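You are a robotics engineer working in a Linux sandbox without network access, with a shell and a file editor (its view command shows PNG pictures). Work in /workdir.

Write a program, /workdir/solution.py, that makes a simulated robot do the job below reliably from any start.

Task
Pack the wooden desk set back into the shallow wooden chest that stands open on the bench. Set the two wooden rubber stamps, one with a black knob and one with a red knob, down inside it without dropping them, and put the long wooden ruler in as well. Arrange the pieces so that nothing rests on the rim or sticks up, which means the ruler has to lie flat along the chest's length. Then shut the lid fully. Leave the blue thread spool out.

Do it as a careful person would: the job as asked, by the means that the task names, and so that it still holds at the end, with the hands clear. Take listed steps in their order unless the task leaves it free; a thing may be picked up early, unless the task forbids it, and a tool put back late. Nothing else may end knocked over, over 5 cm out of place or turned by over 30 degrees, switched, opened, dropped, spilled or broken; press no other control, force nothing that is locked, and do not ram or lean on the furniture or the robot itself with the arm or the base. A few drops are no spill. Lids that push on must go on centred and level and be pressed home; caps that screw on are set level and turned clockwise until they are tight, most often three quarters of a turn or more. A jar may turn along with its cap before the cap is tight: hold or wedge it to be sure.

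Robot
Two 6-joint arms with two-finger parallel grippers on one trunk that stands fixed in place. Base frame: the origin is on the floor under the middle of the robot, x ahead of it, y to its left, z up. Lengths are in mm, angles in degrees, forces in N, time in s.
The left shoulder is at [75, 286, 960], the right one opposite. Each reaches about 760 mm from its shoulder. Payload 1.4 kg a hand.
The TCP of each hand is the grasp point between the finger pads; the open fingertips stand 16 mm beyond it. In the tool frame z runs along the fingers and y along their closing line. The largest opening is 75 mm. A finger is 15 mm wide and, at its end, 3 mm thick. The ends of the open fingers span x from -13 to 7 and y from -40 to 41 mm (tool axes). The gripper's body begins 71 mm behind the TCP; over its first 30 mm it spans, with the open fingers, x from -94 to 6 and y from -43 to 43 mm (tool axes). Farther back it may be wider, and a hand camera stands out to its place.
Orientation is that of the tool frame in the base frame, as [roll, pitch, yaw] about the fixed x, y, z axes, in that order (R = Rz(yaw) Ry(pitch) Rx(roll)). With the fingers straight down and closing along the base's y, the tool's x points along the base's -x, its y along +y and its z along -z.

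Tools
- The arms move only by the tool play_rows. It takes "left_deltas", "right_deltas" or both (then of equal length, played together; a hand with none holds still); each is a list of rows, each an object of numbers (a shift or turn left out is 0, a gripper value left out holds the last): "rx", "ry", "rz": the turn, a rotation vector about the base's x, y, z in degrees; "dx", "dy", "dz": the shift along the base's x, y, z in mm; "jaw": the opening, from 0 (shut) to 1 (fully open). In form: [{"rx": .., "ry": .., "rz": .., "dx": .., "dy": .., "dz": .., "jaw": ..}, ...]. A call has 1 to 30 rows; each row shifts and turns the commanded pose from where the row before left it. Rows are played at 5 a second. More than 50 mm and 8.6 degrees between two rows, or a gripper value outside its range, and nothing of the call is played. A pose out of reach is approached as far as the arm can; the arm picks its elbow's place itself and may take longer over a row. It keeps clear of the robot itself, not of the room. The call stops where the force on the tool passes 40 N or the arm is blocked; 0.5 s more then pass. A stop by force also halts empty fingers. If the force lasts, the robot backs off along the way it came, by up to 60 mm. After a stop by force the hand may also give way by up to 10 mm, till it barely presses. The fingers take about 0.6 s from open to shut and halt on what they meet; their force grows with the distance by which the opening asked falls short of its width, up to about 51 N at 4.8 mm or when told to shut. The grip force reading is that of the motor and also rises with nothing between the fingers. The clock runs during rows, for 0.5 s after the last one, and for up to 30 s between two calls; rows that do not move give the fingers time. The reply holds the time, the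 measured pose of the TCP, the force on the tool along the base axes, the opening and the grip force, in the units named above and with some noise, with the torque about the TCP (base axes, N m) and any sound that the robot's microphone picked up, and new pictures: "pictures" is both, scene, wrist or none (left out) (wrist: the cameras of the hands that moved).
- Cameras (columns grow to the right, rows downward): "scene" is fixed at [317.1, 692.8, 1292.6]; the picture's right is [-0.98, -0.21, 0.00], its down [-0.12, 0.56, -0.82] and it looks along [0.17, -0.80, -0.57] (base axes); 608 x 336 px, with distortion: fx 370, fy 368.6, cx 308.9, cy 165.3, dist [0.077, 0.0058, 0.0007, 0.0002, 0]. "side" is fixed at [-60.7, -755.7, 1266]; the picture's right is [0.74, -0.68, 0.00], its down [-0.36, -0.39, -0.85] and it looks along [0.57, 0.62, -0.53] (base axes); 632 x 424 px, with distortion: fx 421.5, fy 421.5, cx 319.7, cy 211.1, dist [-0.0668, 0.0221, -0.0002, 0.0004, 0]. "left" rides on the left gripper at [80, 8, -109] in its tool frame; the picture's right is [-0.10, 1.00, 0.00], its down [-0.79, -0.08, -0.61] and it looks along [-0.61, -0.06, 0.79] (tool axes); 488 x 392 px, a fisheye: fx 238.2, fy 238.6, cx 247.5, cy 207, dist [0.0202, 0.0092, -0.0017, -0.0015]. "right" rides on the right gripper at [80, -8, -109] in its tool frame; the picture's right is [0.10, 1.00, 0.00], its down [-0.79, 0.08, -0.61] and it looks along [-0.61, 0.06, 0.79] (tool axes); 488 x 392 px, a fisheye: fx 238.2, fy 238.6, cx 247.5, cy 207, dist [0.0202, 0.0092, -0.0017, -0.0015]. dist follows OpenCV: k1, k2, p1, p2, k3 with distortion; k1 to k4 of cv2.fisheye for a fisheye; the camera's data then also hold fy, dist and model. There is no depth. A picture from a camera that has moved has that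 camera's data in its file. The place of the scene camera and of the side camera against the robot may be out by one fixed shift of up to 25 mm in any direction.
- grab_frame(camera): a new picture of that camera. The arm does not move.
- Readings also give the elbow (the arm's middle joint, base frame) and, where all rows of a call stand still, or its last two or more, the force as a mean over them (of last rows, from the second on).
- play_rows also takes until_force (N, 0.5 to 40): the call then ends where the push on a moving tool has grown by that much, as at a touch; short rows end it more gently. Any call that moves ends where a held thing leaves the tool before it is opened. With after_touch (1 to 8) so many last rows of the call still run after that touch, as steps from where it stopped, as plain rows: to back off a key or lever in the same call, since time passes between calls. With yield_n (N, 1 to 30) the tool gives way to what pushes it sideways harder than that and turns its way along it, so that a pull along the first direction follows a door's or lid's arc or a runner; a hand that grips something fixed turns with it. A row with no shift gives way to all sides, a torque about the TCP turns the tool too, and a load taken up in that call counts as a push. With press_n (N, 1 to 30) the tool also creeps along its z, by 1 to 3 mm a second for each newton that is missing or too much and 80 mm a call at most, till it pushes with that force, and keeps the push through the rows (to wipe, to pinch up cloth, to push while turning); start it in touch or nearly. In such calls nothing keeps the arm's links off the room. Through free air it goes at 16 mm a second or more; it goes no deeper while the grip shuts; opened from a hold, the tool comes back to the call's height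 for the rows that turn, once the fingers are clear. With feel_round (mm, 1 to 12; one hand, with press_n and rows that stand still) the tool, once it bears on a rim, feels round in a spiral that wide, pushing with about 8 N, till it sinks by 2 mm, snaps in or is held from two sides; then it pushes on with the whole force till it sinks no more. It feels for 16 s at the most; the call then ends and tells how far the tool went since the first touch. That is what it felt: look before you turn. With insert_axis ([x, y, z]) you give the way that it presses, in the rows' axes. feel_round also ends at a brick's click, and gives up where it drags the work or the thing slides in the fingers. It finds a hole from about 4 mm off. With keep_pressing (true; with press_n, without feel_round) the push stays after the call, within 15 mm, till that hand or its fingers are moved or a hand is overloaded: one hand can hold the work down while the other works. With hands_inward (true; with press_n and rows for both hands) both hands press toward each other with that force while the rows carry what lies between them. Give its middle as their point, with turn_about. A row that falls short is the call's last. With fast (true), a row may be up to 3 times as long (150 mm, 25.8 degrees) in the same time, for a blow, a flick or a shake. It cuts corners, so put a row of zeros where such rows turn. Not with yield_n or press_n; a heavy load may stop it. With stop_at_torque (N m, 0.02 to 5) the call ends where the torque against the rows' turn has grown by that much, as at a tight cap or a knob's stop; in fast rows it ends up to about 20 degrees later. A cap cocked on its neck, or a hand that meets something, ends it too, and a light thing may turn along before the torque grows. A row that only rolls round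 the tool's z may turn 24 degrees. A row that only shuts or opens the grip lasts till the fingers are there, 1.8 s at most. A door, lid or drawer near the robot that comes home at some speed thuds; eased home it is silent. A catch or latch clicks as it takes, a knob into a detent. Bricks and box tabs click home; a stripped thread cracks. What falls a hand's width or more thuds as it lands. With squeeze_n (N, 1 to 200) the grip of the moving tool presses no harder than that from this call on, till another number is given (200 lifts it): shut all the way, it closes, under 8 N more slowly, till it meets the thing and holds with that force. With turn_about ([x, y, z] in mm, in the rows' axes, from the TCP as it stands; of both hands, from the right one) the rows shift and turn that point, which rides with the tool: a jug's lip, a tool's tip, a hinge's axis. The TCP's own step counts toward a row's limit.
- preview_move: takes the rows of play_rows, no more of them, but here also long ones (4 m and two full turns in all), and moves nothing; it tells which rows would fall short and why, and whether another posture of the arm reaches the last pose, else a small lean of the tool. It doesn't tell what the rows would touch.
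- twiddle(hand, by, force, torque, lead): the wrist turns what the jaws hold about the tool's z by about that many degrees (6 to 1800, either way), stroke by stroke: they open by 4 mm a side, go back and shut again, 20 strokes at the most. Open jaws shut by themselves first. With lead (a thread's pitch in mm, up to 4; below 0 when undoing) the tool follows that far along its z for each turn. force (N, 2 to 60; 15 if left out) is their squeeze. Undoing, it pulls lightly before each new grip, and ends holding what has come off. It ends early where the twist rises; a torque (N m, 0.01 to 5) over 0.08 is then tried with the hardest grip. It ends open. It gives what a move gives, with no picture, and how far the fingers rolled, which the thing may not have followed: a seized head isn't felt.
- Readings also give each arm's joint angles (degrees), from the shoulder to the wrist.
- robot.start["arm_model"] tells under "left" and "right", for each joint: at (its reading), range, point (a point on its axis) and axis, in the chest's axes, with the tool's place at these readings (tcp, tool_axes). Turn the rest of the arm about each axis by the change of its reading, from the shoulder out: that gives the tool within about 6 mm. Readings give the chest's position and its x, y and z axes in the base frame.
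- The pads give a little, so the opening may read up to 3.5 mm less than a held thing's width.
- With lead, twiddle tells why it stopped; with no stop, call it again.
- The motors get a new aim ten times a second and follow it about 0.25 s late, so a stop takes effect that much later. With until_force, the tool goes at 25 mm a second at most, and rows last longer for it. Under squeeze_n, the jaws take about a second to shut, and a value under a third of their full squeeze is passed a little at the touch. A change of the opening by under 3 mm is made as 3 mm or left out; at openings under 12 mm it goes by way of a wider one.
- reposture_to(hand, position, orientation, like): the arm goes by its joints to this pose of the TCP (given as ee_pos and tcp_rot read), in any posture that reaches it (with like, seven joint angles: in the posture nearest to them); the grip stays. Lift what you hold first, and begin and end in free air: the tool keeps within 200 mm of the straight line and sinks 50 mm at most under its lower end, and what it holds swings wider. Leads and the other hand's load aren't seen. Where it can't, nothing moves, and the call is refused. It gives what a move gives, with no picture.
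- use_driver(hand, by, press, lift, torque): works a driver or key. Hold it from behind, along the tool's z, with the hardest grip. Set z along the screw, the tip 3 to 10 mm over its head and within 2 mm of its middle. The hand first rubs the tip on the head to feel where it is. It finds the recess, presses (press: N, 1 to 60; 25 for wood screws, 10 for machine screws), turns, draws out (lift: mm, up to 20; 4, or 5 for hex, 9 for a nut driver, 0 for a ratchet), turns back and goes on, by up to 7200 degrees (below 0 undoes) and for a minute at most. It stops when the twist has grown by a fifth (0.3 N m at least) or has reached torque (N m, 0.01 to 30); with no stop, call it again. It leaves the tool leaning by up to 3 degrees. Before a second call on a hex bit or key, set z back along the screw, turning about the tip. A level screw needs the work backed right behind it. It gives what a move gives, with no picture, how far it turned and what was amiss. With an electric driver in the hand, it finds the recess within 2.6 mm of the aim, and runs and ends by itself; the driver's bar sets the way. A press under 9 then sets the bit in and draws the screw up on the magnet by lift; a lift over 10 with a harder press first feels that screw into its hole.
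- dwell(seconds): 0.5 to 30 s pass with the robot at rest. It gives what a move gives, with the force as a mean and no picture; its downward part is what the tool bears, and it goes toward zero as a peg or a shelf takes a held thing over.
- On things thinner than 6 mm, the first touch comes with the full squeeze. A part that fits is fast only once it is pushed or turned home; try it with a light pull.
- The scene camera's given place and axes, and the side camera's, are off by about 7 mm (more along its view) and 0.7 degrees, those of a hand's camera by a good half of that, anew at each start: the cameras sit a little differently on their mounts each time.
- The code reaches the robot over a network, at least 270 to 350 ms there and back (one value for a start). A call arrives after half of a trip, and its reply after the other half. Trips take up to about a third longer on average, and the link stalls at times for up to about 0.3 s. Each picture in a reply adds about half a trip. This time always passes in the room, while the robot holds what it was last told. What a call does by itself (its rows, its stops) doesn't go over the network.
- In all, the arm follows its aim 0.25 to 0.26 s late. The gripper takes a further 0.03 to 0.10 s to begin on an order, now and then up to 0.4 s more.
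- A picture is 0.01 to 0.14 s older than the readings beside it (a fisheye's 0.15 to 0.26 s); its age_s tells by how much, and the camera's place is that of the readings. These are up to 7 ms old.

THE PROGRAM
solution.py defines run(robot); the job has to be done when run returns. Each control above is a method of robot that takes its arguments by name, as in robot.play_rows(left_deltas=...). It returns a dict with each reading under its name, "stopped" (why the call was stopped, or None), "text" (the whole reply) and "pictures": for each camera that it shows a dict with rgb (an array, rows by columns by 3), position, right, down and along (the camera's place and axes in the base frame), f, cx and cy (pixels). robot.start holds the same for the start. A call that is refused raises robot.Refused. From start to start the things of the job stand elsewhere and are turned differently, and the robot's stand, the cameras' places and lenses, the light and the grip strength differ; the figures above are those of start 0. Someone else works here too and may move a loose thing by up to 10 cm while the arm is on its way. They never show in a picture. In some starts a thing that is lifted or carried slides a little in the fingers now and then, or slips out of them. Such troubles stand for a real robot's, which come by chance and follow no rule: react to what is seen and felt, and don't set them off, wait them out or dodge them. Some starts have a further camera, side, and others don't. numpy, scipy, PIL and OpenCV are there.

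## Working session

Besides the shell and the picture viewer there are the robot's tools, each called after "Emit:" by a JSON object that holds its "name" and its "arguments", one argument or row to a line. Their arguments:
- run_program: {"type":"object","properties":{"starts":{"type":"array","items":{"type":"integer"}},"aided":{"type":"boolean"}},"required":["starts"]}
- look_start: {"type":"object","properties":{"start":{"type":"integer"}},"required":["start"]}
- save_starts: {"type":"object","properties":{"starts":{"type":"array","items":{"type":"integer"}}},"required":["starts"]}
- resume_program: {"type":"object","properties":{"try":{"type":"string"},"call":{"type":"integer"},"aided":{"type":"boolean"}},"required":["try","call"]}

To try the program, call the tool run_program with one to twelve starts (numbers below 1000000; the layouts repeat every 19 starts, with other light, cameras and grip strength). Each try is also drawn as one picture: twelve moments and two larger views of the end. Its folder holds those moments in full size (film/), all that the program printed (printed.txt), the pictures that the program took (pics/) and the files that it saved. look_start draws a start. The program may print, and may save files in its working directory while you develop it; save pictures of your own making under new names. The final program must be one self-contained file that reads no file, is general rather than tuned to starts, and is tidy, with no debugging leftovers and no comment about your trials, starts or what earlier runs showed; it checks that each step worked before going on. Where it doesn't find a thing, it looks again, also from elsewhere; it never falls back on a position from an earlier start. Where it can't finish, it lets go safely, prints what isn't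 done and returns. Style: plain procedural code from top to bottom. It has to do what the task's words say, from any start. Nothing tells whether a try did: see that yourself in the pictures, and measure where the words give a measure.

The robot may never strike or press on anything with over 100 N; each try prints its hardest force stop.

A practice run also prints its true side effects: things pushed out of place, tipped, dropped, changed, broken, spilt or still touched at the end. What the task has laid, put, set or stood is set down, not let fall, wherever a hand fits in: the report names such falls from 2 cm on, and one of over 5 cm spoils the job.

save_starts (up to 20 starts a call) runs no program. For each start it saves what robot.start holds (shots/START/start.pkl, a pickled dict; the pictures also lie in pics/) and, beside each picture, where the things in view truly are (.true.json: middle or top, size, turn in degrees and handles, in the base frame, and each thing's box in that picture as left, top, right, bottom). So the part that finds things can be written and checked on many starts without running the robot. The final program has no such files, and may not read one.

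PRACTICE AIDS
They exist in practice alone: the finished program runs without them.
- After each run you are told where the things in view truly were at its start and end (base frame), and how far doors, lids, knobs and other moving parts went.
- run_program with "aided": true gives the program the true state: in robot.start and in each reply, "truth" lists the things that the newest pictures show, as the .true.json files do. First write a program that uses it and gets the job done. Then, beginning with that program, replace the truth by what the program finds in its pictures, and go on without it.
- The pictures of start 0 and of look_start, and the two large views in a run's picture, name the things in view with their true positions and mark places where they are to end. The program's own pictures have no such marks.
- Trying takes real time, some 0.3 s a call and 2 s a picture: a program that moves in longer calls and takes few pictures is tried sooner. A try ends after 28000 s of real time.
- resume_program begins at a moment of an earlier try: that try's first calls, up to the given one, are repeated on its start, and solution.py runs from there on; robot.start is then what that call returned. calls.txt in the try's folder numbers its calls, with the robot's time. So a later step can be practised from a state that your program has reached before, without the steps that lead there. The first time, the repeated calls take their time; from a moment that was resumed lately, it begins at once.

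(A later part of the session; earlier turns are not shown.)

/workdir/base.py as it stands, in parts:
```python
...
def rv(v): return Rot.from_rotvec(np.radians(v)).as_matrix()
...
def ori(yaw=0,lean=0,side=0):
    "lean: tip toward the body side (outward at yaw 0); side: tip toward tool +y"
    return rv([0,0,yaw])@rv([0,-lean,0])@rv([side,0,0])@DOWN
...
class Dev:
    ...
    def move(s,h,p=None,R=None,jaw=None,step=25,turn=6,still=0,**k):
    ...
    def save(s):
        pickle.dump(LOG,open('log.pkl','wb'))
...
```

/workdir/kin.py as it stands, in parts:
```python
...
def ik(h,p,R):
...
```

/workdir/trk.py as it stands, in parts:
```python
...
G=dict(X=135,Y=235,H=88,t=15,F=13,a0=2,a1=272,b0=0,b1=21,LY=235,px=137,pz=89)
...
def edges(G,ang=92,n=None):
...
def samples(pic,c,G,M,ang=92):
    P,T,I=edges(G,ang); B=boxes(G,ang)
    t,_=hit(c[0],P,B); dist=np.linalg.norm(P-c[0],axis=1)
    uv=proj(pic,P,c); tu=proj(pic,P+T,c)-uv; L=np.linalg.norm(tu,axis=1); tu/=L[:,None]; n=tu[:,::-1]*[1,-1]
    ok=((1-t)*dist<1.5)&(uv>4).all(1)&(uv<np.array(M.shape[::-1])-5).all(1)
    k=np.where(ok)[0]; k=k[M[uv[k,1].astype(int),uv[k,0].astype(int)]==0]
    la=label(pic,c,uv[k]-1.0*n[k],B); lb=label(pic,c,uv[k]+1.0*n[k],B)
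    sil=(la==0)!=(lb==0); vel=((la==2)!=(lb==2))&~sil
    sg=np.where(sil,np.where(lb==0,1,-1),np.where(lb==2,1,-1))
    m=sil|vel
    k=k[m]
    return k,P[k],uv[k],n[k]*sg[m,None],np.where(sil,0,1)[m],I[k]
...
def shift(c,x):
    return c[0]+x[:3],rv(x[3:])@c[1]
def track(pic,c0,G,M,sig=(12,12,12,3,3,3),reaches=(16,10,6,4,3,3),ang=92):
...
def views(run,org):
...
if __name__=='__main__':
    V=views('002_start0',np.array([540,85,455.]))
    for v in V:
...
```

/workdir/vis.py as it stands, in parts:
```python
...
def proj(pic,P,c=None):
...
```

View /workdir/v/a.png

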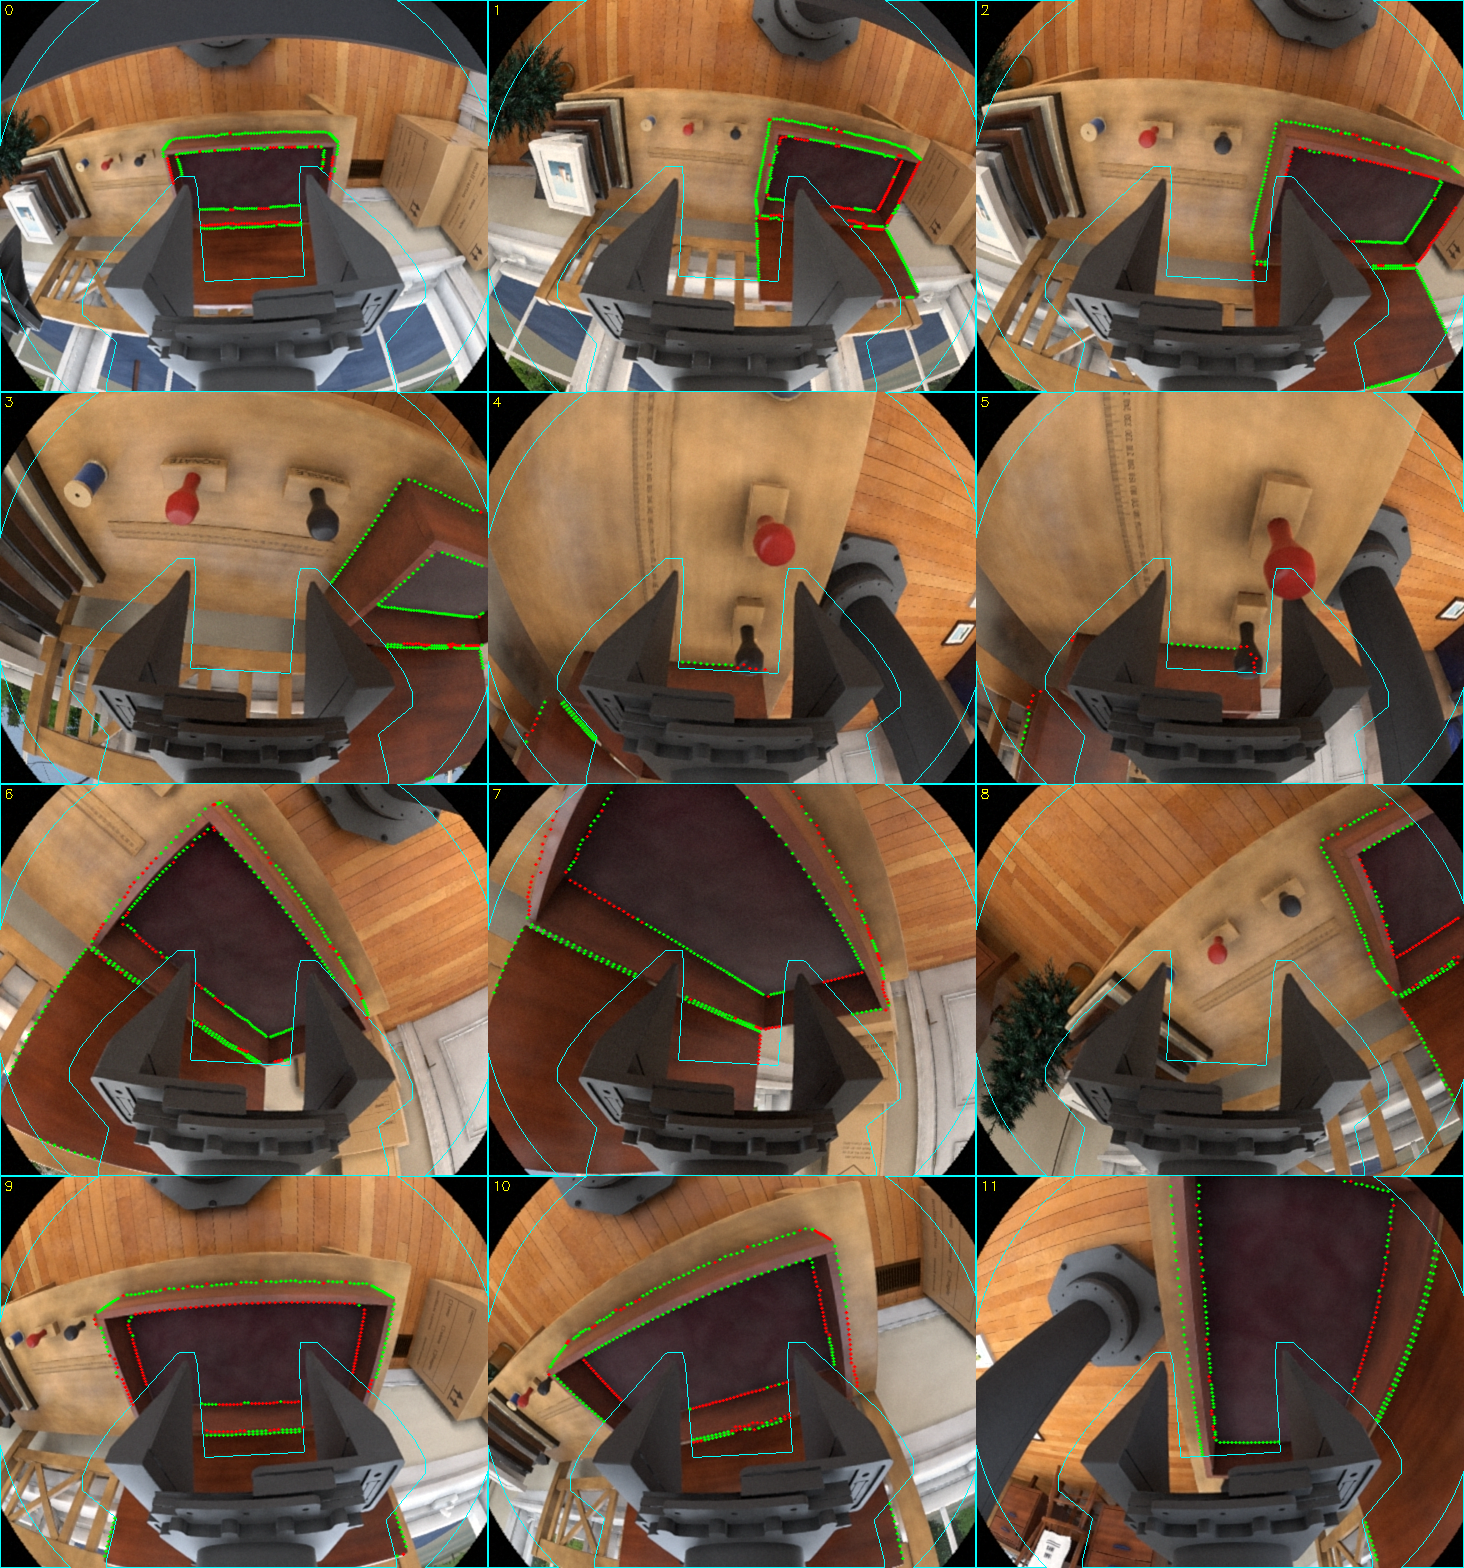

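```bash
cd /workdir; python3 - <<'E'
import re
s=open('trk.py').read()
s=s.replace("    m=sil|vel\n","    m=(sil|vel)&~((P[k,0]>G['X']-1)&(np.abs(P[k,2]-92)<9))\n")
open('trk.py','w').write(s)
E
cat > fitg.py <<'E'
from trk import *
import sys
V=views('002_start0',np.array([540,85,455.]))+views('006_start0',np.array([540,85,455.]))[2:6]+views('003_start0',np.array([540,85,455.]))[2:10]
names=['t','F','H','a1','b0','b1','LY','X']
for it in range(5):
    A=np.eye(len(names))*0.01; b=np.zeros(len(names)); good=[]
    n=np.bincount(edges(G)[2])
    for v in V:
        v['c'],x,m=track(v['pic'],v['c0'],G,v['M']); v['m']=m
        if not m or len(m['r'])<120: continue
        good.append(m['good'])
        f=lambda c,g:((proj(v['pic'],edges(g,92,n)[0][m['k']],c)-m['tgt'])*m['n']).sum(1)
        r=f(v['c'],G)
        Jx=np.stack([(f(shift(v['c'],0.01*e),G)-r)/0.01 for e in np.eye(6)],1)
        Jg=np.stack([(f(v['c'],{**G,k:G[k]+0.01})-r)/0.01 for k in names],1)
        w=1/(1+(r/1.2)**2)**2*(m['w']>0)
        Hx=Jx.T@(Jx*w[:,None])+np.diag([.01]*3+[.1]*3); K=np.linalg.solve(Hx,Jx.T*w)
        Jg2=Jg-Jx@K@Jg; r2=r-Jx@K@r
        A+=Jg2.T@(Jg2*w[:,None]); b+=Jg2.T@(w*r2)
    d=-np.linalg.solve(A,b)
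    for k,e in zip(names,d): G[k]=round(float(G[k]+e),2)
    print(np.mean(good).round(3),G,np.sqrt(np.diag(np.linalg.inv(A))).round(2))
E
python3 fitg.py
cat > e6.py <<'E'
def run(robot):
    d=Dev(robot)
    try:
        c=[t for t in robot.start['truth'] if 'top' in t][0]['top']; cx,cy=c[:2]
        d.move('left',(250,330,1000),ori(0))
        P=[((cx-100,cy-170,800),20,10,0),((cx-130,cy-300,700),50,10,0),((cx-100,cy-330,620),90,15,0),((cx-60,cy-200,660),90,25,-20),((cx-60,cy-150,640),30,25,0),((cx-110,cy-300,720),0,20,0),((cx-100,cy-400,640),0,25,0),((cx-50,cy-330,560),90,25,0),((cx-80,cy-250,720),90,0,0),((cx-100,cy-170,800),20,10,0),((280,-300,900),0,0,0)]
        for p,y,l,s in P:
            R=ori(y,l,s) if y!=90 else rv([0,s,0])@ori(y,l)
            if ik('right',np.array(p),R)[1]<505: r=d.move('right',p,R,jaw=0.6,pictures='wrist',still=2)
        P=[((cx-100,cy+50,800),0,10,0),((cx-60,cy+50,660),-20,25,0),((cx-40,cy+120,700),-90,10,0),((cx-60,cy+80,800),-90,0,30),((cx-100,cy+50,800),0,10,0)]
        for p,y,l,s in P:
            R=ori(y,l,s)
            if ik('left',np.array(p),R)[1]<505: r=d.move('left',p,R,jaw=0.6,pictures='wrist',still=2)
    finally:
        d.save()
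E
(cat base.py; sed -n '/^def ik/,/^if __name/p' kin.py | head -n -1; cat e6.py) > solution.py
```

```text
Traceback (most recent call last):
  File "/workdir/fitg.py", line 13, in <module>
    r=f(v['c'],G)
  File "/workdir/fitg.py", line 12, in <lambda>
    f=lambda c,g:((proj(v['pic'],edges(g,92,n)[0][m['k']],c)-m['tgt'])*m['n']).sum(1)
                                 ~~~~~^^^^^^^^
  File "/workdir/trk.py", line 26, in edges
    if n is not None: k=n[i]
                        ~^^^
IndexError: index 28 is out of bounds for axis 0 with size 28
```

Emit:
{"name": "run_program", "arguments": {
  "starts": [1,2,5,7,9,12],
  "aided": true
}}

```text
start 1: the program ran to its end; ended at 57 s after 17 calls; force stops 0; side effects: none; picture: runs/007_start1/film.png
truly, at the start (base frame, mm): rubber stamp middle [440.0, -140.0, 492.0], turned -90.0 degrees; silverware chest top [540.0, 185.0, 468.0], turned -90.0 degrees; rubber stamp middle [440.0, -260.0, 492.0], turned -90.0 degrees; ruler middle [540.0, -240.0, 456.0], turned -90.0 degrees; silverware chest lid middle [693.0, 185.0, 681.0], turned to 92.0 degrees (shut 0.0, open 92.0)
truly, at the end (base frame, mm): rubber stamp middle [440.0, -140.0, 492.0], turned -90.0 degrees; silverware chest top [540.0, 185.0, 468.0], turned -90.0 degrees; rubber stamp middle [440.0, -260.0, 492.0], turned -90.0 degrees; ruler middle [540.0, -240.0, 456.0], turned -90.0 degrees; silverware chest lid middle [693.0, 185.0, 681.0], turned to 92.0 degrees (shut 0.0, open 92.0); silverware chest middle [540.0, 185.0, 499.0], turned -90.0 degrees; picture frame middle [526.0, -568.0, 658.0], turned -94.0 degrees
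truly, parts that move: silverware chest lid turns from 0 (shut) to 92 (open) degrees: 92 at the start, 92 to 92 on the way, 92 at the end
 [-0.6  0.5 -0. ] F [2.4, 2.1, -3.0] T [-0.09, 0.02, -0.02] gap 45.1 0.0 q [28.7, 51.5, 0.0, 99.6, 20.4, 86.7, -21.0]
right t 11.7 cmd [ 440. -145.  620.] err [2.1 1.2 3.9] [-0.2 -0.5 -0.1] F [-3.7, -0.6, 3.1] T [-0.05, 0.0, -0.01] gap 45.1 0.1 q [22.3, 64.1, 0.0, 94.3, 15.4, 76.6, -66.9]
right t 14.3 cmd [480. -15. 660.] err [-4.2 -4.6 -6.8] [-0.5  1.2  0.2] F [-1.3, -0.2, -0.9] T [0.0, 0.05, 0.05] gap 45.1 0.0 q [34.8, 62.6, 0.0, 94.7, -6.2, 79.8, -57.0]
right t 17.9 cmd [480.  35. 640.] err [4.1 0.3 6.4] [ 0.6 -0.6  0.4] F [-4.3, -4.0, 3.1] T [0.08, -0.03, 0.06] gap 45.1 0.0 q [38.7, 74.1, 0.0, 66.4, 14.0, 93.4, 7.6]
right t 20.9 cmd [ 430. -115.  720.] err [-1.9  1.3 -4.4] [0.1 0.3 0.7] F [3.8, 2.5, -3.1] T [0.0, 0.0, 0.05] gap 45.1 0.1 q [27.7, 45.5, 0.0, 106.3, 10.5, 98.6, 25.6]
right t 23.5 cmd [ 440. -215.  640.] err [5.2 0.5 4.9] [-0.1 -0.8 -0.2] F [0.8, 0.9, 1.5] T [-0.05, 0.01, -0.01] gap 45.1 0.0 q [13.7, 54.4, 0.0, 116.8, -16.3, 96.1, 12.6]
right t 27.8 cmd [ 490. -145.  560.] err [ 4.7 -3.5  5.4] [-0.1 -0.5 -0.5] F [-3.8, -0.5, 3.2] T [-0.03, -0.02, -0.01] gap 45.1 0.1 q [15.7, 80.5, 0.0, 74.2, 17.5, 66.3, -72.3]
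right t 30.8 cmd [460. -65. 720.] err [-1.8 -2.9 -5.2] [0.2 0.9 0.3] F [0.4, -1.0, -2.2] T [0.05, 0.03, 0.02] gap 45.1 0.1 q [34.5, 66.0, 0.0, 64.2, 50.5, 89.3, -55.8]
right t 34.6 cmd [440.  15. 800.] err [-1.1 -3.  -5.9] [-0.2  0.7  0.2] F [3.8, 2.7, -1.3] T [0.02, 0.0, 0.07] gap 45.1 0.2 q [38.8, 60.0, 0.0, 56.1, 55.1, 93.0, 18.4]
right t 39.0 cmd [ 280. -300.  900.] err [0.4 0.5 0.6] [-0.4  0.1 -0.1] F [2.4, 1.2, -0.3] T [-0.03, -0.01, -0.03] gap 45.1 0.0 q [0.4, 1.5, 0.0, 121.5, 57.1, 90.4, 0.5]
left t 42.8 cmd [440. 235. 800.] err [-1.1  1.4  2.6] [-0.2  0.2  0.1] F [-3.8, 1.8, -0.4] T [-0.02, 0.06, -0.06] gap 45.1 0.2 q [9.1, 34.6, 0.0, 100.2, 35.4, 91.3, 9.0]
left t 45.4 cmd [480. 235. 660.] err [ 3.3 -1.2  4.8] [ 0.1 -0.5  0.5] F [-0.4, -0.2, 1.5] T [0.04, 0.02, 0.04] gap 45.1 0.1 q [8.2, 53.9, 0.0, 108.2, -7.2, 85.4, -10.4]
left t 49.1 cmd [500. 305. 700.] err [ 1.9 -2.7  3.8] [-0.  -0.6  0.1] F [-4.4, 0.1, 2.0] T [-0.04, 0.01, 0.04] gap 45.1 0.1 q [1.6, 56.7, 0.0, 85.1, 37.2, 80.0, -88.3]
left t 51.7 cmd [480. 265. 800.] err [ 0.5 -0.3 -4.8] [-0.1  0.9 -0.3] F [3.0, -0.7, -1.1] T [0.02, 0.02, -0.02] gap 45.1 0.1 q [13.1, 28.1, 0.0, 123.7, -0.3, 96.1, -78.8]
left t 56.3 cmd [440. 235. 800.] err [ 1.8 -1.2  2.1] [ 0.3 -0.5 -0.4] F [-1.3, 0.5, 1.6] T [0.04, -0.02, -0.06] gap 45.1 0.1 q [9.6, 34.9, 0.0, 99.9, 34.8, 92.0, 9.0]

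start 2: the program ran to its end; ended at 56 s after 17 calls; force stops 0; side effects: none; picture: runs/007_start2/film.png
truly, at the start (base frame, mm): rubber stamp middle [440.0, -140.0, 492.0], turned -90.0 degrees; silverware chest top [540.0, 185.0, 468.0], turned -90.0 degrees; rubber stamp middle [440.0, -260.0, 492.0], turned -90.0 degrees; ruler middle [540.0, -240.0, 456.0], turned -90.0 degrees; silverware chest lid middle [693.0, 185.0, 681.0], turned to 92.0 degrees (shut 0.0, open 92.0)
truly, at the end (base frame, mm): rubber stamp middle [440.0, -140.0, 492.0], turned -90.0 degrees; silverware chest top [540.0, 185.0, 468.0], turned -90.0 degrees; rubber stamp middle [440.0, -260.0, 492.0], turned -90.0 degrees; ruler middle [540.0, -240.0, 456.0], turned -90.0 degrees; silverware chest lid middle [693.0, 185.0, 681.0], turned to 92.0 degrees (shut 0.0, open 92.0); silverware chest middle [540.0, 185.0, 499.0], turned -90.0 degrees; picture frame middle [527.0, -568.0, 658.0], turned -94.0 degrees
truly, parts that move: silverware chest lid turns from 0 (shut) to 92 (open) degrees: 92 at the start, 92 to 92 on the way, 92 at the end
2.0, -0.6, -0.8] T [-0.02, -0.05, -0.08] gap 45.1 0.0 q [28.7, 51.2, 0.0, 100.0, 20.4, 86.7, -21.0]
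right t 11.2 cmd [ 440. -145.  620.] err [ 2.4 -0.1  3.5] [-0.1 -0.5 -0.1] F [-3.5, -0.7, 3.3] T [-0.05, -0.05, -0.03] gap 45.1 0.1 q [22.1, 64.1, 0.0, 94.3, 15.4, 76.4, -67.1]
right t 13.7 cmd [480. -15. 660.] err [-5.3 -5.8 -7.2] [-0.6  1.1  0.2] F [1.0, -0.7, -1.5] T [0.0, 0.03, 0.05] gap 45.1 0.1 q [34.8, 62.5, 0.0, 95.2, -6.6, 80.0, -57.2]
right t 17.2 cmd [480.  35. 640.] err [2.5 0.2 6.4] [ 0.6 -0.6  0.1] F [-3.8, -4.0, 3.1] T [0.04, 0.02, 0.01] gap 45.1 0.1 q [38.9, 73.8, 0.0, 66.9, 13.8, 93.5, 8.0]
right t 20.2 cmd [ 430. -115.  720.] err [-0.7  2.1 -4.3] [-0.1  0.1  0.6] F [3.9, 2.0, -2.1] T [0.04, -0.01, 0.04] gap 45.1 0.1 q [27.9, 45.6, 0.0, 106.1, 10.5, 99.1, 25.9]
right t 22.7 cmd [ 440. -215.  640.] err [3.3 0.1 5.1] [-0.3 -0.5 -0.1] F [-1.1, 1.3, 1.1] T [-0.06, 0.05, -0.07] gap 45.1 0.0 q [13.7, 54.2, 0.0, 117.0, -16.1, 96.2, 12.5]
right t 27.1 cmd [ 490. -145.  560.] err [ 2.2 -4.   6.7] [-0.1 -0.8 -0.7] F [-2.8, -0.9, 3.1] T [-0.05, -0.03, 0.0] gap 45.1 0.2 q [15.7, 79.6, 0.0, 76.0, 16.2, 66.4, -72.1]
right t 30.0 cmd [460. -65. 720.] err [-5.9 -3.7 -6.4] [-0.2  0.9  0.2] F [-1.0, -1.0, -1.0] T [0.04, -0.01, 0.07] gap 45.1 0.0 q [34.8, 65.4, 0.0, 65.7, 49.7, 89.6, -55.4]
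right t 33.7 cmd [440.  15. 800.] err [-1.5 -2.2 -5.1] [-0.3  0.8  0. ] F [0.9, 0.6, -1.6] T [0.03, 0.02, 0.05] gap 45.1 0.0 q [38.9, 60.3, 0.0, 55.3, 55.8, 93.0, 18.7]
right t 38.1 cmd [ 280. -300.  900.] err [ 2.4 -0.9  1.8] [-0.5 -0.4 -0.1] F [2.8, 1.2, 0.5] T [-0.05, -0.06, -0.03] gap 45.1 0.1 q [0.1, 1.3, 0.0, 121.3, 57.0, 90.5, 0.2]
left t 41.8 cmd [440. 235. 800.] err [-2.8  1.8  0.5] [-0.6  0.5 -0.4] F [-3.4, 1.8, 2.0] T [-0.02, 0.07, -0.03] gap 45.1 0.1 q [8.9, 34.8, 0.0, 100.5, 35.2, 90.9, 8.5]
left t 44.4 cmd [480. 235. 660.] err [ 2.8 -1.3  4.8] [ 0.1 -0.5  0.2] F [0.4, -1.4, 1.9] T [0.09, 0.04, 0.06] gap 45.1 0.0 q [8.2, 53.9, 0.0, 108.2, -7.0, 85.3, -10.6]
left t 48.1 cmd [500. 305. 700.] err [ 1.  -2.6  2.1] [-0.3 -0.3  0.3] F [-3.9, -0.8, 1.2] T [-0.05, -0.05, 0.02] gap 45.1 0.1 q [1.4, 57.0, 0.0, 85.1, 37.3, 79.7, -88.3]
left t 50.6 cmd [480. 265. 800.] err [ 0.2  0.  -4.6] [-0.2  0.8 -0.1] F [2.7, -0.6, -1.2] T [-0.01, 0.06, -0.05] gap 45.1 0.1 q [13.0, 28.0, 0.0, 123.9, -0.5, 96.1, -78.6]
left t 55.2 cmd [440. 235. 800.] err [ 0.8 -1.9  1.9] [ 0.4 -0.3 -0.1] F [-3.9, 0.1, -0.2] T [0.04, -0.02, -0.03] gap 45.1 0.0 q [9.8, 34.9, 0.0, 99.9, 35.1, 92.1, 9.4]

start 5: the program ran to its end; ended at 56 s after 17 calls; force stops 0; side effects: none; picture: runs/007_start5/film.png
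truly, at the start (base frame, mm): rubber stamp middle [340.0, -290.0, 492.0], turned -90.0 degrees; silverware chest top [440.0, 35.0, 468.0], turned -90.0 degrees; rubber stamp middle [340.0, -410.0, 492.0], turned -90.0 degrees; ruler middle [440.0, -390.0, 456.0], turned -90.0 degrees; silverware chest lid middle [593.0, 35.0, 681.0], turned to 92.0 degrees (shut 0.0, open 92.0)
truly, at the end (base frame, mm): rubber stamp middle [340.0, -290.0, 492.0], turned -90.0 degrees; silverware chest top [440.0, 35.0, 468.0], turned -90.0 degrees; rubber stamp middle [340.0, -410.0, 492.0], turned -90.0 degrees; ruler middle [440.0, -390.0, 456.0], turned -90.0 degrees; silverware chest lid middle [593.0, 35.0, 681.0], turned to 92.0 degrees (shut 0.0, open 92.0); silverware chest middle [440.0, 35.0, 499.0], turned -90.0 degrees
truly, parts that move: silverware chest lid turns from 0 (shut) to 92 (open) degrees: 92 at the start, 92 to 92 on the way, 92 at the end
] T [-0.07, 0.04, -0.05] gap 44.8 0.0 q [10.4, 33.0, 0.0, 139.6, -0.5, 83.8, -39.1]
right t 12.2 cmd [ 340. -295.  620.] err [1.2 0.8 1.2] [-0.3 -0.5 -0.2] F [-2.0, 0.5, 3.0] T [0.0, -0.05, -0.04] gap 44.8 0.0 q [1.2, 54.0, 0.0, 129.4, -4.2, 75.3, -88.5]
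right t 14.8 cmd [ 380. -165.  660.] err [-3.6  0.1 -4.9] [-0.   0.8  0.3] F [1.4, 0.5, -3.5] T [0.03, 0.05, 0.06] gap 44.8 0.1 q [21.8, 49.3, 0.0, 138.2, -34.3, 73.5, -68.9]
right t 18.4 cmd [ 380. -115.  640.] err [ 2.  -0.3  2.9] [ 0.3 -0.4  0.1] F [-1.8, -1.9, 2.5] T [0.04, -0.04, 0.02] gap 44.8 0.0 q [29.7, 52.9, 0.0, 123.1, -21.5, 89.7, -0.3]
right t 21.4 cmd [ 330. -265.  720.] err [ 1.4  0.7 -1.3] [0.3 0.1 0.6] F [2.3, 0.4, -2.3] T [0.02, -0.05, 0.04] gap 44.8 0.1 q [7.7, 27.4, 0.0, 144.9, -12.1, 92.1, 6.7]
right t 23.9 cmd [ 340. -365.  640.] err [ 2.1 -0.7  3.1] [-0.  -0.1 -0.1] F [0.4, 0.7, 2.3] T [0.01, 0.06, -0.04] gap 44.8 0.2 q [-14.6, 49.4, 0.0, 142.4, -36.2, 83.9, -13.2]
right t 28.3 cmd [ 390. -295.  560.] err [ 3.  -2.4  4.3] [-0.2 -0.2 -0.6] F [-1.3, 0.0, 2.6] T [-0.01, 0.0, 0.02] gap 44.8 0.1 q [-4.7, 69.9, 0.0, 108.3, 3.5, 65.3, -94.5]
right t 31.3 cmd [ 360. -215.  720.] err [-5.2 -1.7 -4.9] [-0.   1.   0.1] F [0.8, -0.6, -2.4] T [0.02, 0.06, 0.05] gap 44.8 0.0 q [23.2, 38.8, 0.0, 121.5, 20.6, 89.6, -66.9]
right t 35.1 cmd [ 340. -135.  800.] err [-2.3 -1.6 -3.8] [-0.   0.6 -0.1] F [-0.9, -0.3, -1.1] T [0.03, -0.02, 0.0] gap 44.8 0.0 q [29.9, 24.7, 0.0, 118.2, 27.8, 91.4, 9.8]
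right t 38.2 cmd [ 280. -300.  900.] err [-4.8  1.1 -2.1] [ 0.   0.7 -0.4] F [0.0, 0.5, -2.2] T [-0.01, -0.03, -0.05] gap 44.8 0.2 q [0.2, 1.1, 0.0, 122.7, 56.9, 90.0, 0.6]
left t 42.4 cmd [340.  85. 800.] err [-2.4  1.7  0.6] [-0.1  0.5 -0.3] F [-1.9, 2.1, 0.7] T [0.04, 0.08, -0.03] gap 44.8 0.1 q [36.0, 28.8, 0.0, 110.4, 33.1, 95.4, 35.3]
left t 45.0 cmd [380.  85. 660.] err [ 1.6 -3.3  3.8] [-0.  -0.3  0.3] F [0.1, -1.3, 2.0] T [0.02, 0.07, 0.04] gap 44.8 0.1 q [35.4, 50.1, 0.0, 119.0, -13.6, 96.7, 14.3]
left t 48.8 cmd [400. 155. 700.] err [-4.   2.1 -6.5] [0.5 0.6 0.2] F [-1.2, 0.1, -1.6] T [0.02, -0.06, 0.03] gap 44.8 0.0 q [25.2, 47.5, 0.0, 108.6, 20.3, 81.1, -64.3]
left t 51.4 cmd [380. 115. 800.] err [-0.1  0.8 -4.4] [ 0.4  0.7 -0.1] F [2.8, -2.6, -1.4] T [0.04, 0.07, -0.06] gap 44.8 0.1 q [43.8, 25.9, 0.0, 126.2, 6.1, 110.1, -50.2]
left t 55.9 cmd [340.  85. 800.] err [ 0.   0.1 -3.7] [ 0.7  0.3 -0.7] F [1.7, -2.1, -1.0] T [0.02, -0.01, -0.05] gap 44.8 0.1 q [36.3, 30.1, 0.0, 109.5, 32.9, 96.2, 35.2]

start 7: the program ran to its end; ended at 55 s after 17 calls; force stops 0; side effects: none; picture: runs/007_start7/film.png
truly, at the start (base frame, mm): rubber stamp middle [390.0, -240.0, 492.0], turned -90.0 degrees; silverware chest top [490.0, 85.0, 468.0], turned -90.0 degrees; rubber stamp middle [390.0, -360.0, 492.0], turned -90.0 degrees; ruler middle [490.0, -340.0, 456.0], turned -90.0 degrees; silverware chest lid middle [643.0, 85.0, 681.0], turned to 92.0 degrees (shut 0.0, open 92.0)
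truly, at the end (base frame, mm): rubber stamp middle [390.0, -240.0, 492.0], turned -90.0 degrees; silverware chest top [490.0, 85.0, 468.0], turned -90.0 degrees; rubber stamp middle [390.0, -360.0, 492.0], turned -90.0 degrees; ruler middle [490.0, -340.0, 456.0], turned -90.0 degrees; silverware chest lid middle [643.0, 85.0, 681.0], turned to 92.0 degrees (shut 0.0, open 92.0); silverware chest middle [490.0, 85.0, 499.0], turned -90.0 degrees
truly, parts that move: silverware chest lid turns from 0 (shut) to 92 (open) degrees: 92 at the start, 92 to 92 on the way, 92 at the end
[-0.1, 1.0, 3.2] T [-0.06, 0.09, 0.02] gap 44.9 0.0 q [17.3, 38.8, 0.0, 124.7, 7.3, 84.8, -32.2]
right t 11.5 cmd [ 390. -245.  620.] err [2.7 1.  3.8] [-0.5 -0.3 -0.1] F [-1.7, 0.8, 2.6] T [-0.04, -0.03, -0.05] gap 44.9 0.2 q [9.7, 56.8, 0.0, 115.5, 4.8, 75.7, -79.9]
right t 14.0 cmd [ 430. -115.  660.] err [-4.1 -2.8 -6.2] [-0.4  1.1  0.3] F [0.5, -0.2, -1.6] T [0.01, 0.06, 0.04] gap 44.9 0.1 q [26.1, 53.1, 0.0, 121.8, -22.3, 75.6, -65.0]
right t 17.5 cmd [430. -65. 640.] err [ 3.4 -1.3  5.6] [ 0.4 -0.3  0.4] F [-2.2, -2.5, 2.4] T [0.03, -0.01, 0.06] gap 44.9 0.1 q [32.1, 58.8, 0.0, 103.6, -7.9, 90.6, 1.6]
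right t 20.5 cmd [ 380. -215.  720.] err [ 0.9  0.5 -1.4] [0.1 0.2 0.2] F [2.1, -0.5, -2.0] T [0.01, -0.07, 0.05] gap 44.9 0.0 q [15.6, 34.1, 0.0, 129.9, -3.2, 95.1, 14.5]
right t 23.1 cmd [ 390. -315.  640.] err [ 1.5 -0.5  4.7] [-0.1 -0.2  0.1] F [-0.5, 0.4, 1.5] T [-0.05, 0.07, -0.05] gap 44.9 0.1 q [-2.9, 50.3, 0.0, 132.9, -28.3, 88.9, -2.6]
right t 27.4 cmd [ 440. -245.  560.] err [ 3.9 -2.9  6.4] [-0.3 -0.6 -0.4] F [-2.1, 0.4, 3.4] T [-0.03, 0.01, -0.04] gap 44.9 0.1 q [3.4, 72.8, 0.0, 95.9, 8.9, 65.4, -85.8]
right t 30.3 cmd [ 410. -165.  720.] err [-4.5 -2.4 -4.2] [0.2 0.9 0.3] F [-0.1, -0.8, -1.6] T [0.02, -0.01, 0.03] gap 44.9 0.1 q [26.8, 47.8, 0.0, 101.9, 31.1, 89.4, -63.5]
right t 34.1 cmd [390. -85. 800.] err [-2.7 -3.1 -3.9] [-0.2  0.8  0.2] F [2.3, 1.3, -1.2] T [0.01, 0.02, 0.03] gap 44.9 0.1 q [32.4, 36.9, 0.0, 98.0, 36.0, 91.9, 12.0]
right t 37.6 cmd [ 280. -300.  900.] err [0.8 1.4 2.5] [-0.2 -0.1  0.1] F [3.5, 1.4, 0.7] T [-0.04, -0.01, -0.04] gap 44.9 0.0 q [0.5, 1.2, 0.0, 121.3, 57.4, 90.2, 0.4]
left t 41.6 cmd [390. 135. 800.] err [-3.9  0.2  1.5] [-0.4  0.3  0.1] F [-3.0, 2.0, 1.7] T [0.01, 0.05, -0.02] gap 44.9 0.0 q [25.6, 31.3, 0.0, 106.0, 33.7, 93.8, 25.5]
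left t 44.1 cmd [430. 135. 660.] err [ 2.5 -2.6  4.8] [ 0.1 -0.3  0.4] F [0.0, -1.4, 1.1] T [0.03, 0.01, 0.1] gap 44.9 0.1 q [24.7, 51.7, 0.0, 114.0, -11.0, 92.4, 4.6]
left t 47.9 cmd [450. 205. 700.] err [-4.2 -2.1 -5.7] [-0.   0.9  0.2] F [-0.6, 0.0, -0.9] T [0.02, 0.01, 0.02] gap 44.9 0.1 q [16.0, 52.0, 0.0, 98.3, 27.8, 80.2, -73.5]
left t 50.4 cmd [430. 165. 800.] err [ 0.2 -1.  -4.6] [-0.1  0.8 -0.3] F [3.3, -2.0, -1.1] T [-0.03, 0.07, -0.1] gap 44.9 0.1 q [31.9, 27.0, 0.0, 124.9, 2.7, 104.7, -61.7]
left t 55.0 cmd [390. 135. 800.] err [ 3.8 -1.5  0.7] [ 0.1 -0.7 -0.5] F [0.9, -0.3, 0.2] T [0.01, -0.08, -0.03] gap 44.9 0.2 q [25.8, 32.3, 0.0, 104.6, 33.5, 94.6, 24.9]

start 9: the program ran to its end; ended at 57 s after 17 calls; force stops 0; side effects: none; picture: runs/007_start9/film.png
truly, at the start (base frame, mm): rubber stamp middle [440.0, -240.0, 492.0], turned -90.0 degrees; silverware chest top [540.0, 85.0, 468.0], turned -90.0 degrees; rubber stamp middle [440.0, -360.0, 492.0], turned -90.0 degrees; ruler middle [540.0, -340.0, 456.0], turned -90.0 degrees; silverware chest lid middle [693.0, 85.0, 681.0], turned to 92.0 degrees (shut 0.0, open 92.0)
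truly, at the end (base frame, mm): rubber stamp middle [440.0, -240.0, 492.0], turned -90.0 degrees; silverware chest top [540.0, 85.0, 468.0], turned -90.0 degrees; rubber stamp middle [440.0, -360.0, 492.0], turned -90.0 degrees; ruler middle [540.0, -340.0, 456.0], turned -90.0 degrees; silverware chest lid middle [693.0, 85.0, 681.0], turned to 92.0 degrees (shut 0.0, open 92.0); silverware chest middle [540.0, 85.0, 499.0], turned -90.0 degrees
truly, parts that move: silverware chest lid turns from 0 (shut) to 92 (open) degrees: 92 at the start, 92 to 92 on the way, 92 at the end
] F [0.5, 0.9, 1.9] T [-0.08, -0.01, 0.0] gap 44.9 0.0 q [15.0, 44.8, 0.0, 110.7, 15.2, 84.4, -34.5]
right t 12.0 cmd [ 440. -245.  620.] err [1.9 0.3 3.7] [-0.3 -0.7 -0.1] F [-2.3, 0.2, 1.8] T [-0.03, -0.04, -0.01] gap 44.9 0.1 q [8.3, 61.3, 0.0, 101.8, 14.0, 75.6, -81.3]
right t 14.6 cmd [ 480. -115.  660.] err [-3.  -2.4 -6.1] [-0.3  0.8  0.4] F [1.3, -0.2, -1.8] T [-0.02, -0.02, 0.01] gap 44.9 0.0 q [22.9, 57.1, 0.0, 109.0, -13.0, 74.2, -68.0]
right t 18.2 cmd [480. -65. 640.] err [ 3.1 -0.5  4.2] [ 0.5 -0.5  0.4] F [-4.0, -2.4, 2.5] T [0.06, -0.01, 0.08] gap 44.9 0.1 q [28.8, 64.4, 0.0, 89.7, 0.3, 89.2, -1.3]
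right t 21.2 cmd [ 430. -215.  720.] err [ 0.5  0.5 -4.3] [0.1 0.5 0.7] F [3.9, 1.9, -2.0] T [0.04, -0.01, 0.03] gap 44.9 0.1 q [13.4, 40.8, 0.0, 116.5, 3.7, 94.1, 12.0]
right t 23.9 cmd [ 440. -315.  640.] err [-1.1 -0.4  2.6] [-0.5  0.2 -0.3] F [-2.9, 0.6, 2.2] T [-0.04, 0.03, -0.03] gap 44.9 0.2 q [-2.2, 53.7, 0.0, 120.2, -18.6, 89.6, -1.9]
right t 28.3 cmd [ 490. -245.  560.] err [ 3.6 -3.3  4.6] [-0.3 -0.3 -0.4] F [-3.4, 0.8, 3.1] T [-0.05, 0.01, -0.06] gap 44.9 0.1 q [2.9, 79.1, 0.0, 77.8, 21.2, 65.4, -86.2]
right t 31.3 cmd [ 460. -165.  720.] err [-6.9 -3.2 -7.5] [-0.   1.3  0.3] F [2.1, 0.4, -4.6] T [0.05, 0.0, 0.07] gap 44.9 0.1 q [23.9, 55.5, 0.0, 86.6, 39.0, 89.5, -66.4]
right t 35.1 cmd [440. -85. 800.] err [-0.8 -1.4 -4.2] [-0.   0.4  0.1] F [4.6, 1.7, -0.7] T [0.05, 0.0, 0.06] gap 44.9 0.0 q [29.0, 45.8, 0.0, 82.4, 42.4, 91.4, 8.8]
right t 39.0 cmd [ 280. -300.  900.] err [ 2.3  0.2 -0.1] [-0.2  0.1  0. ] F [3.4, 0.1, 0.1] T [-0.04, 0.01, -0.01] gap 44.9 0.1 q [0.1, 1.9, 0.0, 121.3, 56.9, 90.2, 0.1]
left t 43.2 cmd [440. 135. 800.] err [0.  1.3 2.9] [-0.3  0.  -0.3] F [-0.8, 0.8, 0.5] T [-0.03, 0.04, -0.04] gap 44.9 0.1 q [22.4, 40.0, 0.0, 90.8, 39.8, 93.5, 21.9]
left t 45.8 cmd [480. 135. 660.] err [ 3.5 -1.2  5.1] [-0.2 -0.7  0.2] F [-0.3, -0.2, 1.2] T [0.07, 0.02, 0.06] gap 44.9 0.2 q [21.6, 56.9, 0.0, 100.6, -3.2, 90.9, 1.6]
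left t 49.6 cmd [500. 205. 700.] err [ 2.6 -2.3  3.4] [-0.2 -0.4 -0. ] F [-3.2, 0.7, 0.7] T [-0.02, 0.0, -0.02] gap 44.9 0.1 q [14.1, 59.0, 0.0, 80.4, 37.7, 80.2, -75.7]
left t 52.3 cmd [480. 165. 800.] err [ 0.7  1.2 -4.6] [ 0.1  0.9 -0.3] F [2.2, -1.3, -1.1] T [-0.02, 0.05, -0.04] gap 44.9 0.0 q [27.6, 33.7, 0.0, 113.2, 6.8, 103.0, -65.7]
left t 56.9 cmd [440. 135. 800.] err [ 2.3 -1.1  2. ] [ 0.3 -0.5 -0.5] F [-2.9, 0.7, 1.3] T [-0.01, -0.05, 0.0] gap 44.9 0.2 q [22.9, 40.6, 0.0, 90.1, 39.7, 94.2, 22.0]

start 12: the program ran to its end; ended at 56 s after 17 calls; force stops 0; side effects: none; picture: runs/007_start12/film.png
truly, at the start (base frame, mm): rubber stamp middle [340.0, -240.0, 492.0], turned -90.0 degrees; silverware chest top [440.0, 85.0, 468.0], turned -90.0 degrees; rubber stamp middle [340.0, -360.0, 492.0], turned -90.0 degrees; ruler middle [440.0, -340.0, 456.0], turned -90.0 degrees; silverware chest lid middle [593.0, 85.0, 681.0], turned to 92.0 degrees (shut 0.0, open 92.0)
truly, at the end (base frame, mm): rubber stamp middle [340.0, -240.0, 492.0], turned -90.0 degrees; silverware chest top [440.0, 85.0, 468.0], turned -90.0 degrees; rubber stamp middle [340.0, -360.0, 492.0], turned -90.0 degrees; ruler middle [440.0, -340.0, 456.0], turned -90.0 degrees; silverware chest lid middle [593.0, 85.0, 681.0], turned to 92.0 degrees (shut 0.0, open 92.0); silverware chest middle [440.0, 85.0, 499.0], turned -90.0 degrees
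truly, parts that move: silverware chest lid turns from 0 (shut) to 92 (open) degrees: 92 at the start, 92 to 92 on the way, 92 at the end
 [0.0, -0.1, 1.7] T [-0.04, 0.02, -0.01] gap 45.0 0.0 q [20.6, 33.9, 0.0, 136.9, 0.1, 85.6, -29.1]
right t 11.7 cmd [ 340. -245.  620.] err [2.2 0.  1.8] [-0.1 -0.3  0.1] F [-1.6, 0.7, 0.9] T [-0.06, -0.04, -0.03] gap 45.0 0.0 q [11.0, 54.0, 0.0, 128.6, -5.8, 75.5, -78.7]
right t 14.2 cmd [ 380. -115.  660.] err [-4.5 -3.9 -5. ] [-0.6  1.1  0.1] F [1.1, -0.1, -2.9] T [-0.03, 0.02, 0.06] gap 45.0 0.1 q [30.3, 50.2, 0.0, 133.5, -31.9, 77.8, -61.2]
right t 17.8 cmd [380. -65. 640.] err [2.7 0.8 4.2] [ 0.5 -0.3  0.3] F [-1.3, -2.6, 2.4] T [0.01, 0.0, 0.05] gap 45.0 0.1 q [36.5, 55.0, 0.0, 115.5, -15.9, 92.4, 5.7]
right t 20.8 cmd [ 330. -215.  720.] err [ 1.3  0.2 -1.8] [0.2 0.  0.4] F [1.7, 0.4, -2.6] T [0.03, -0.05, 0.01] gap 45.0 0.2 q [18.3, 28.7, 0.0, 142.1, -10.0, 95.9, 16.9]
right t 23.4 cmd [ 340. -315.  640.] err [ 1.5 -0.6  2.5] [-0.2 -0.1 -0.1] F [0.5, 1.2, 2.1] T [-0.03, 0.0, -0.06] gap 45.0 0.1 q [-3.4, 49.6, 0.0, 144.4, -39.0, 88.8, -3.1]
right t 27.8 cmd [ 390. -245.  560.] err [ 3.9 -2.5  3.5] [-0.3 -0.5 -0.6] F [-2.0, 0.0, 2.2] T [0.0, -0.04, -0.01] gap 45.0 0.1 q [4.0, 69.7, 0.0, 109.9, -2.2, 65.4, -85.1]
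right t 30.8 cmd [ 360. -165.  720.] err [-3.3 -1.7 -4.1] [-0.   0.7  0.2] F [1.2, 0.0, -2.7] T [0.07, -0.03, 0.0] gap 45.0 0.1 q [30.7, 41.6, 0.0, 115.0, 24.0, 89.6, -59.6]
right t 34.5 cmd [340. -85. 800.] err [-2.7 -2.8 -4. ] [0.  0.8 0.2] F [0.3, -0.3, -1.5] T [0.07, 0.0, 0.09] gap 45.0 0.1 q [36.6, 29.5, 0.0, 110.6, 30.9, 92.4, 16.3]
right t 37.9 cmd [ 280. -300.  900.] err [-2.5  0.1 -1.7] [-0.1  0.6  0.1] F [0.1, 1.4, -2.1] T [-0.07, -0.03, -0.06] gap 45.0 0.1 q [0.1, 1.4, 0.0, 122.2, 56.9, 90.1, 0.0]
left t 41.7 cmd [340. 135. 800.] err [-2.8  2.9  1.6] [-0.2  0.7 -0.2] F [-3.2, 1.3, 0.5] T [-0.06, 0.07, -0.05] gap 45.0 0.1 q [28.8, 23.7, 0.0, 118.1, 29.9, 94.3, 28.3]
left t 44.3 cmd [380. 135. 660.] err [ 1.8 -1.5  4.1] [-0.  -0.3  0.3] F [-0.3, 0.2, 2.4] T [0.01, 0.0, 0.03] gap 45.0 0.1 q [28.1, 47.7, 0.0, 126.5, -19.2, 93.6, 7.6]
left t 48.1 cmd [400. 205. 700.] err [-5.4  1.2 -5.5] [0.2 0.9 0.1] F [-0.8, -0.2, -2.0] T [0.0, -0.03, 0.04] gap 45.0 0.1 q [17.9, 45.2, 0.0, 113.6, 19.1, 80.4, -71.6]
left t 50.6 cmd [380. 165. 800.] err [-0.4  0.7 -2.4] [0.2 0.7 0.1] F [2.8, -1.0, -1.1] T [-0.04, 0.07, -0.06] gap 45.0 0.0 q [37.0, 20.2, 0.0, 135.2, 0.6, 107.3, -56.7]
left t 55.3 cmd [340. 135. 800.] err [ 2.3 -0.5  0.1] [ 0.2 -0.2 -0.2] F [0.4, -0.3, 0.2] T [0.02, -0.06, -0.05] gap 45.0 0.0 q [29.3, 24.5, 0.0, 117.3, 29.3, 95.2, 28.8]
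```

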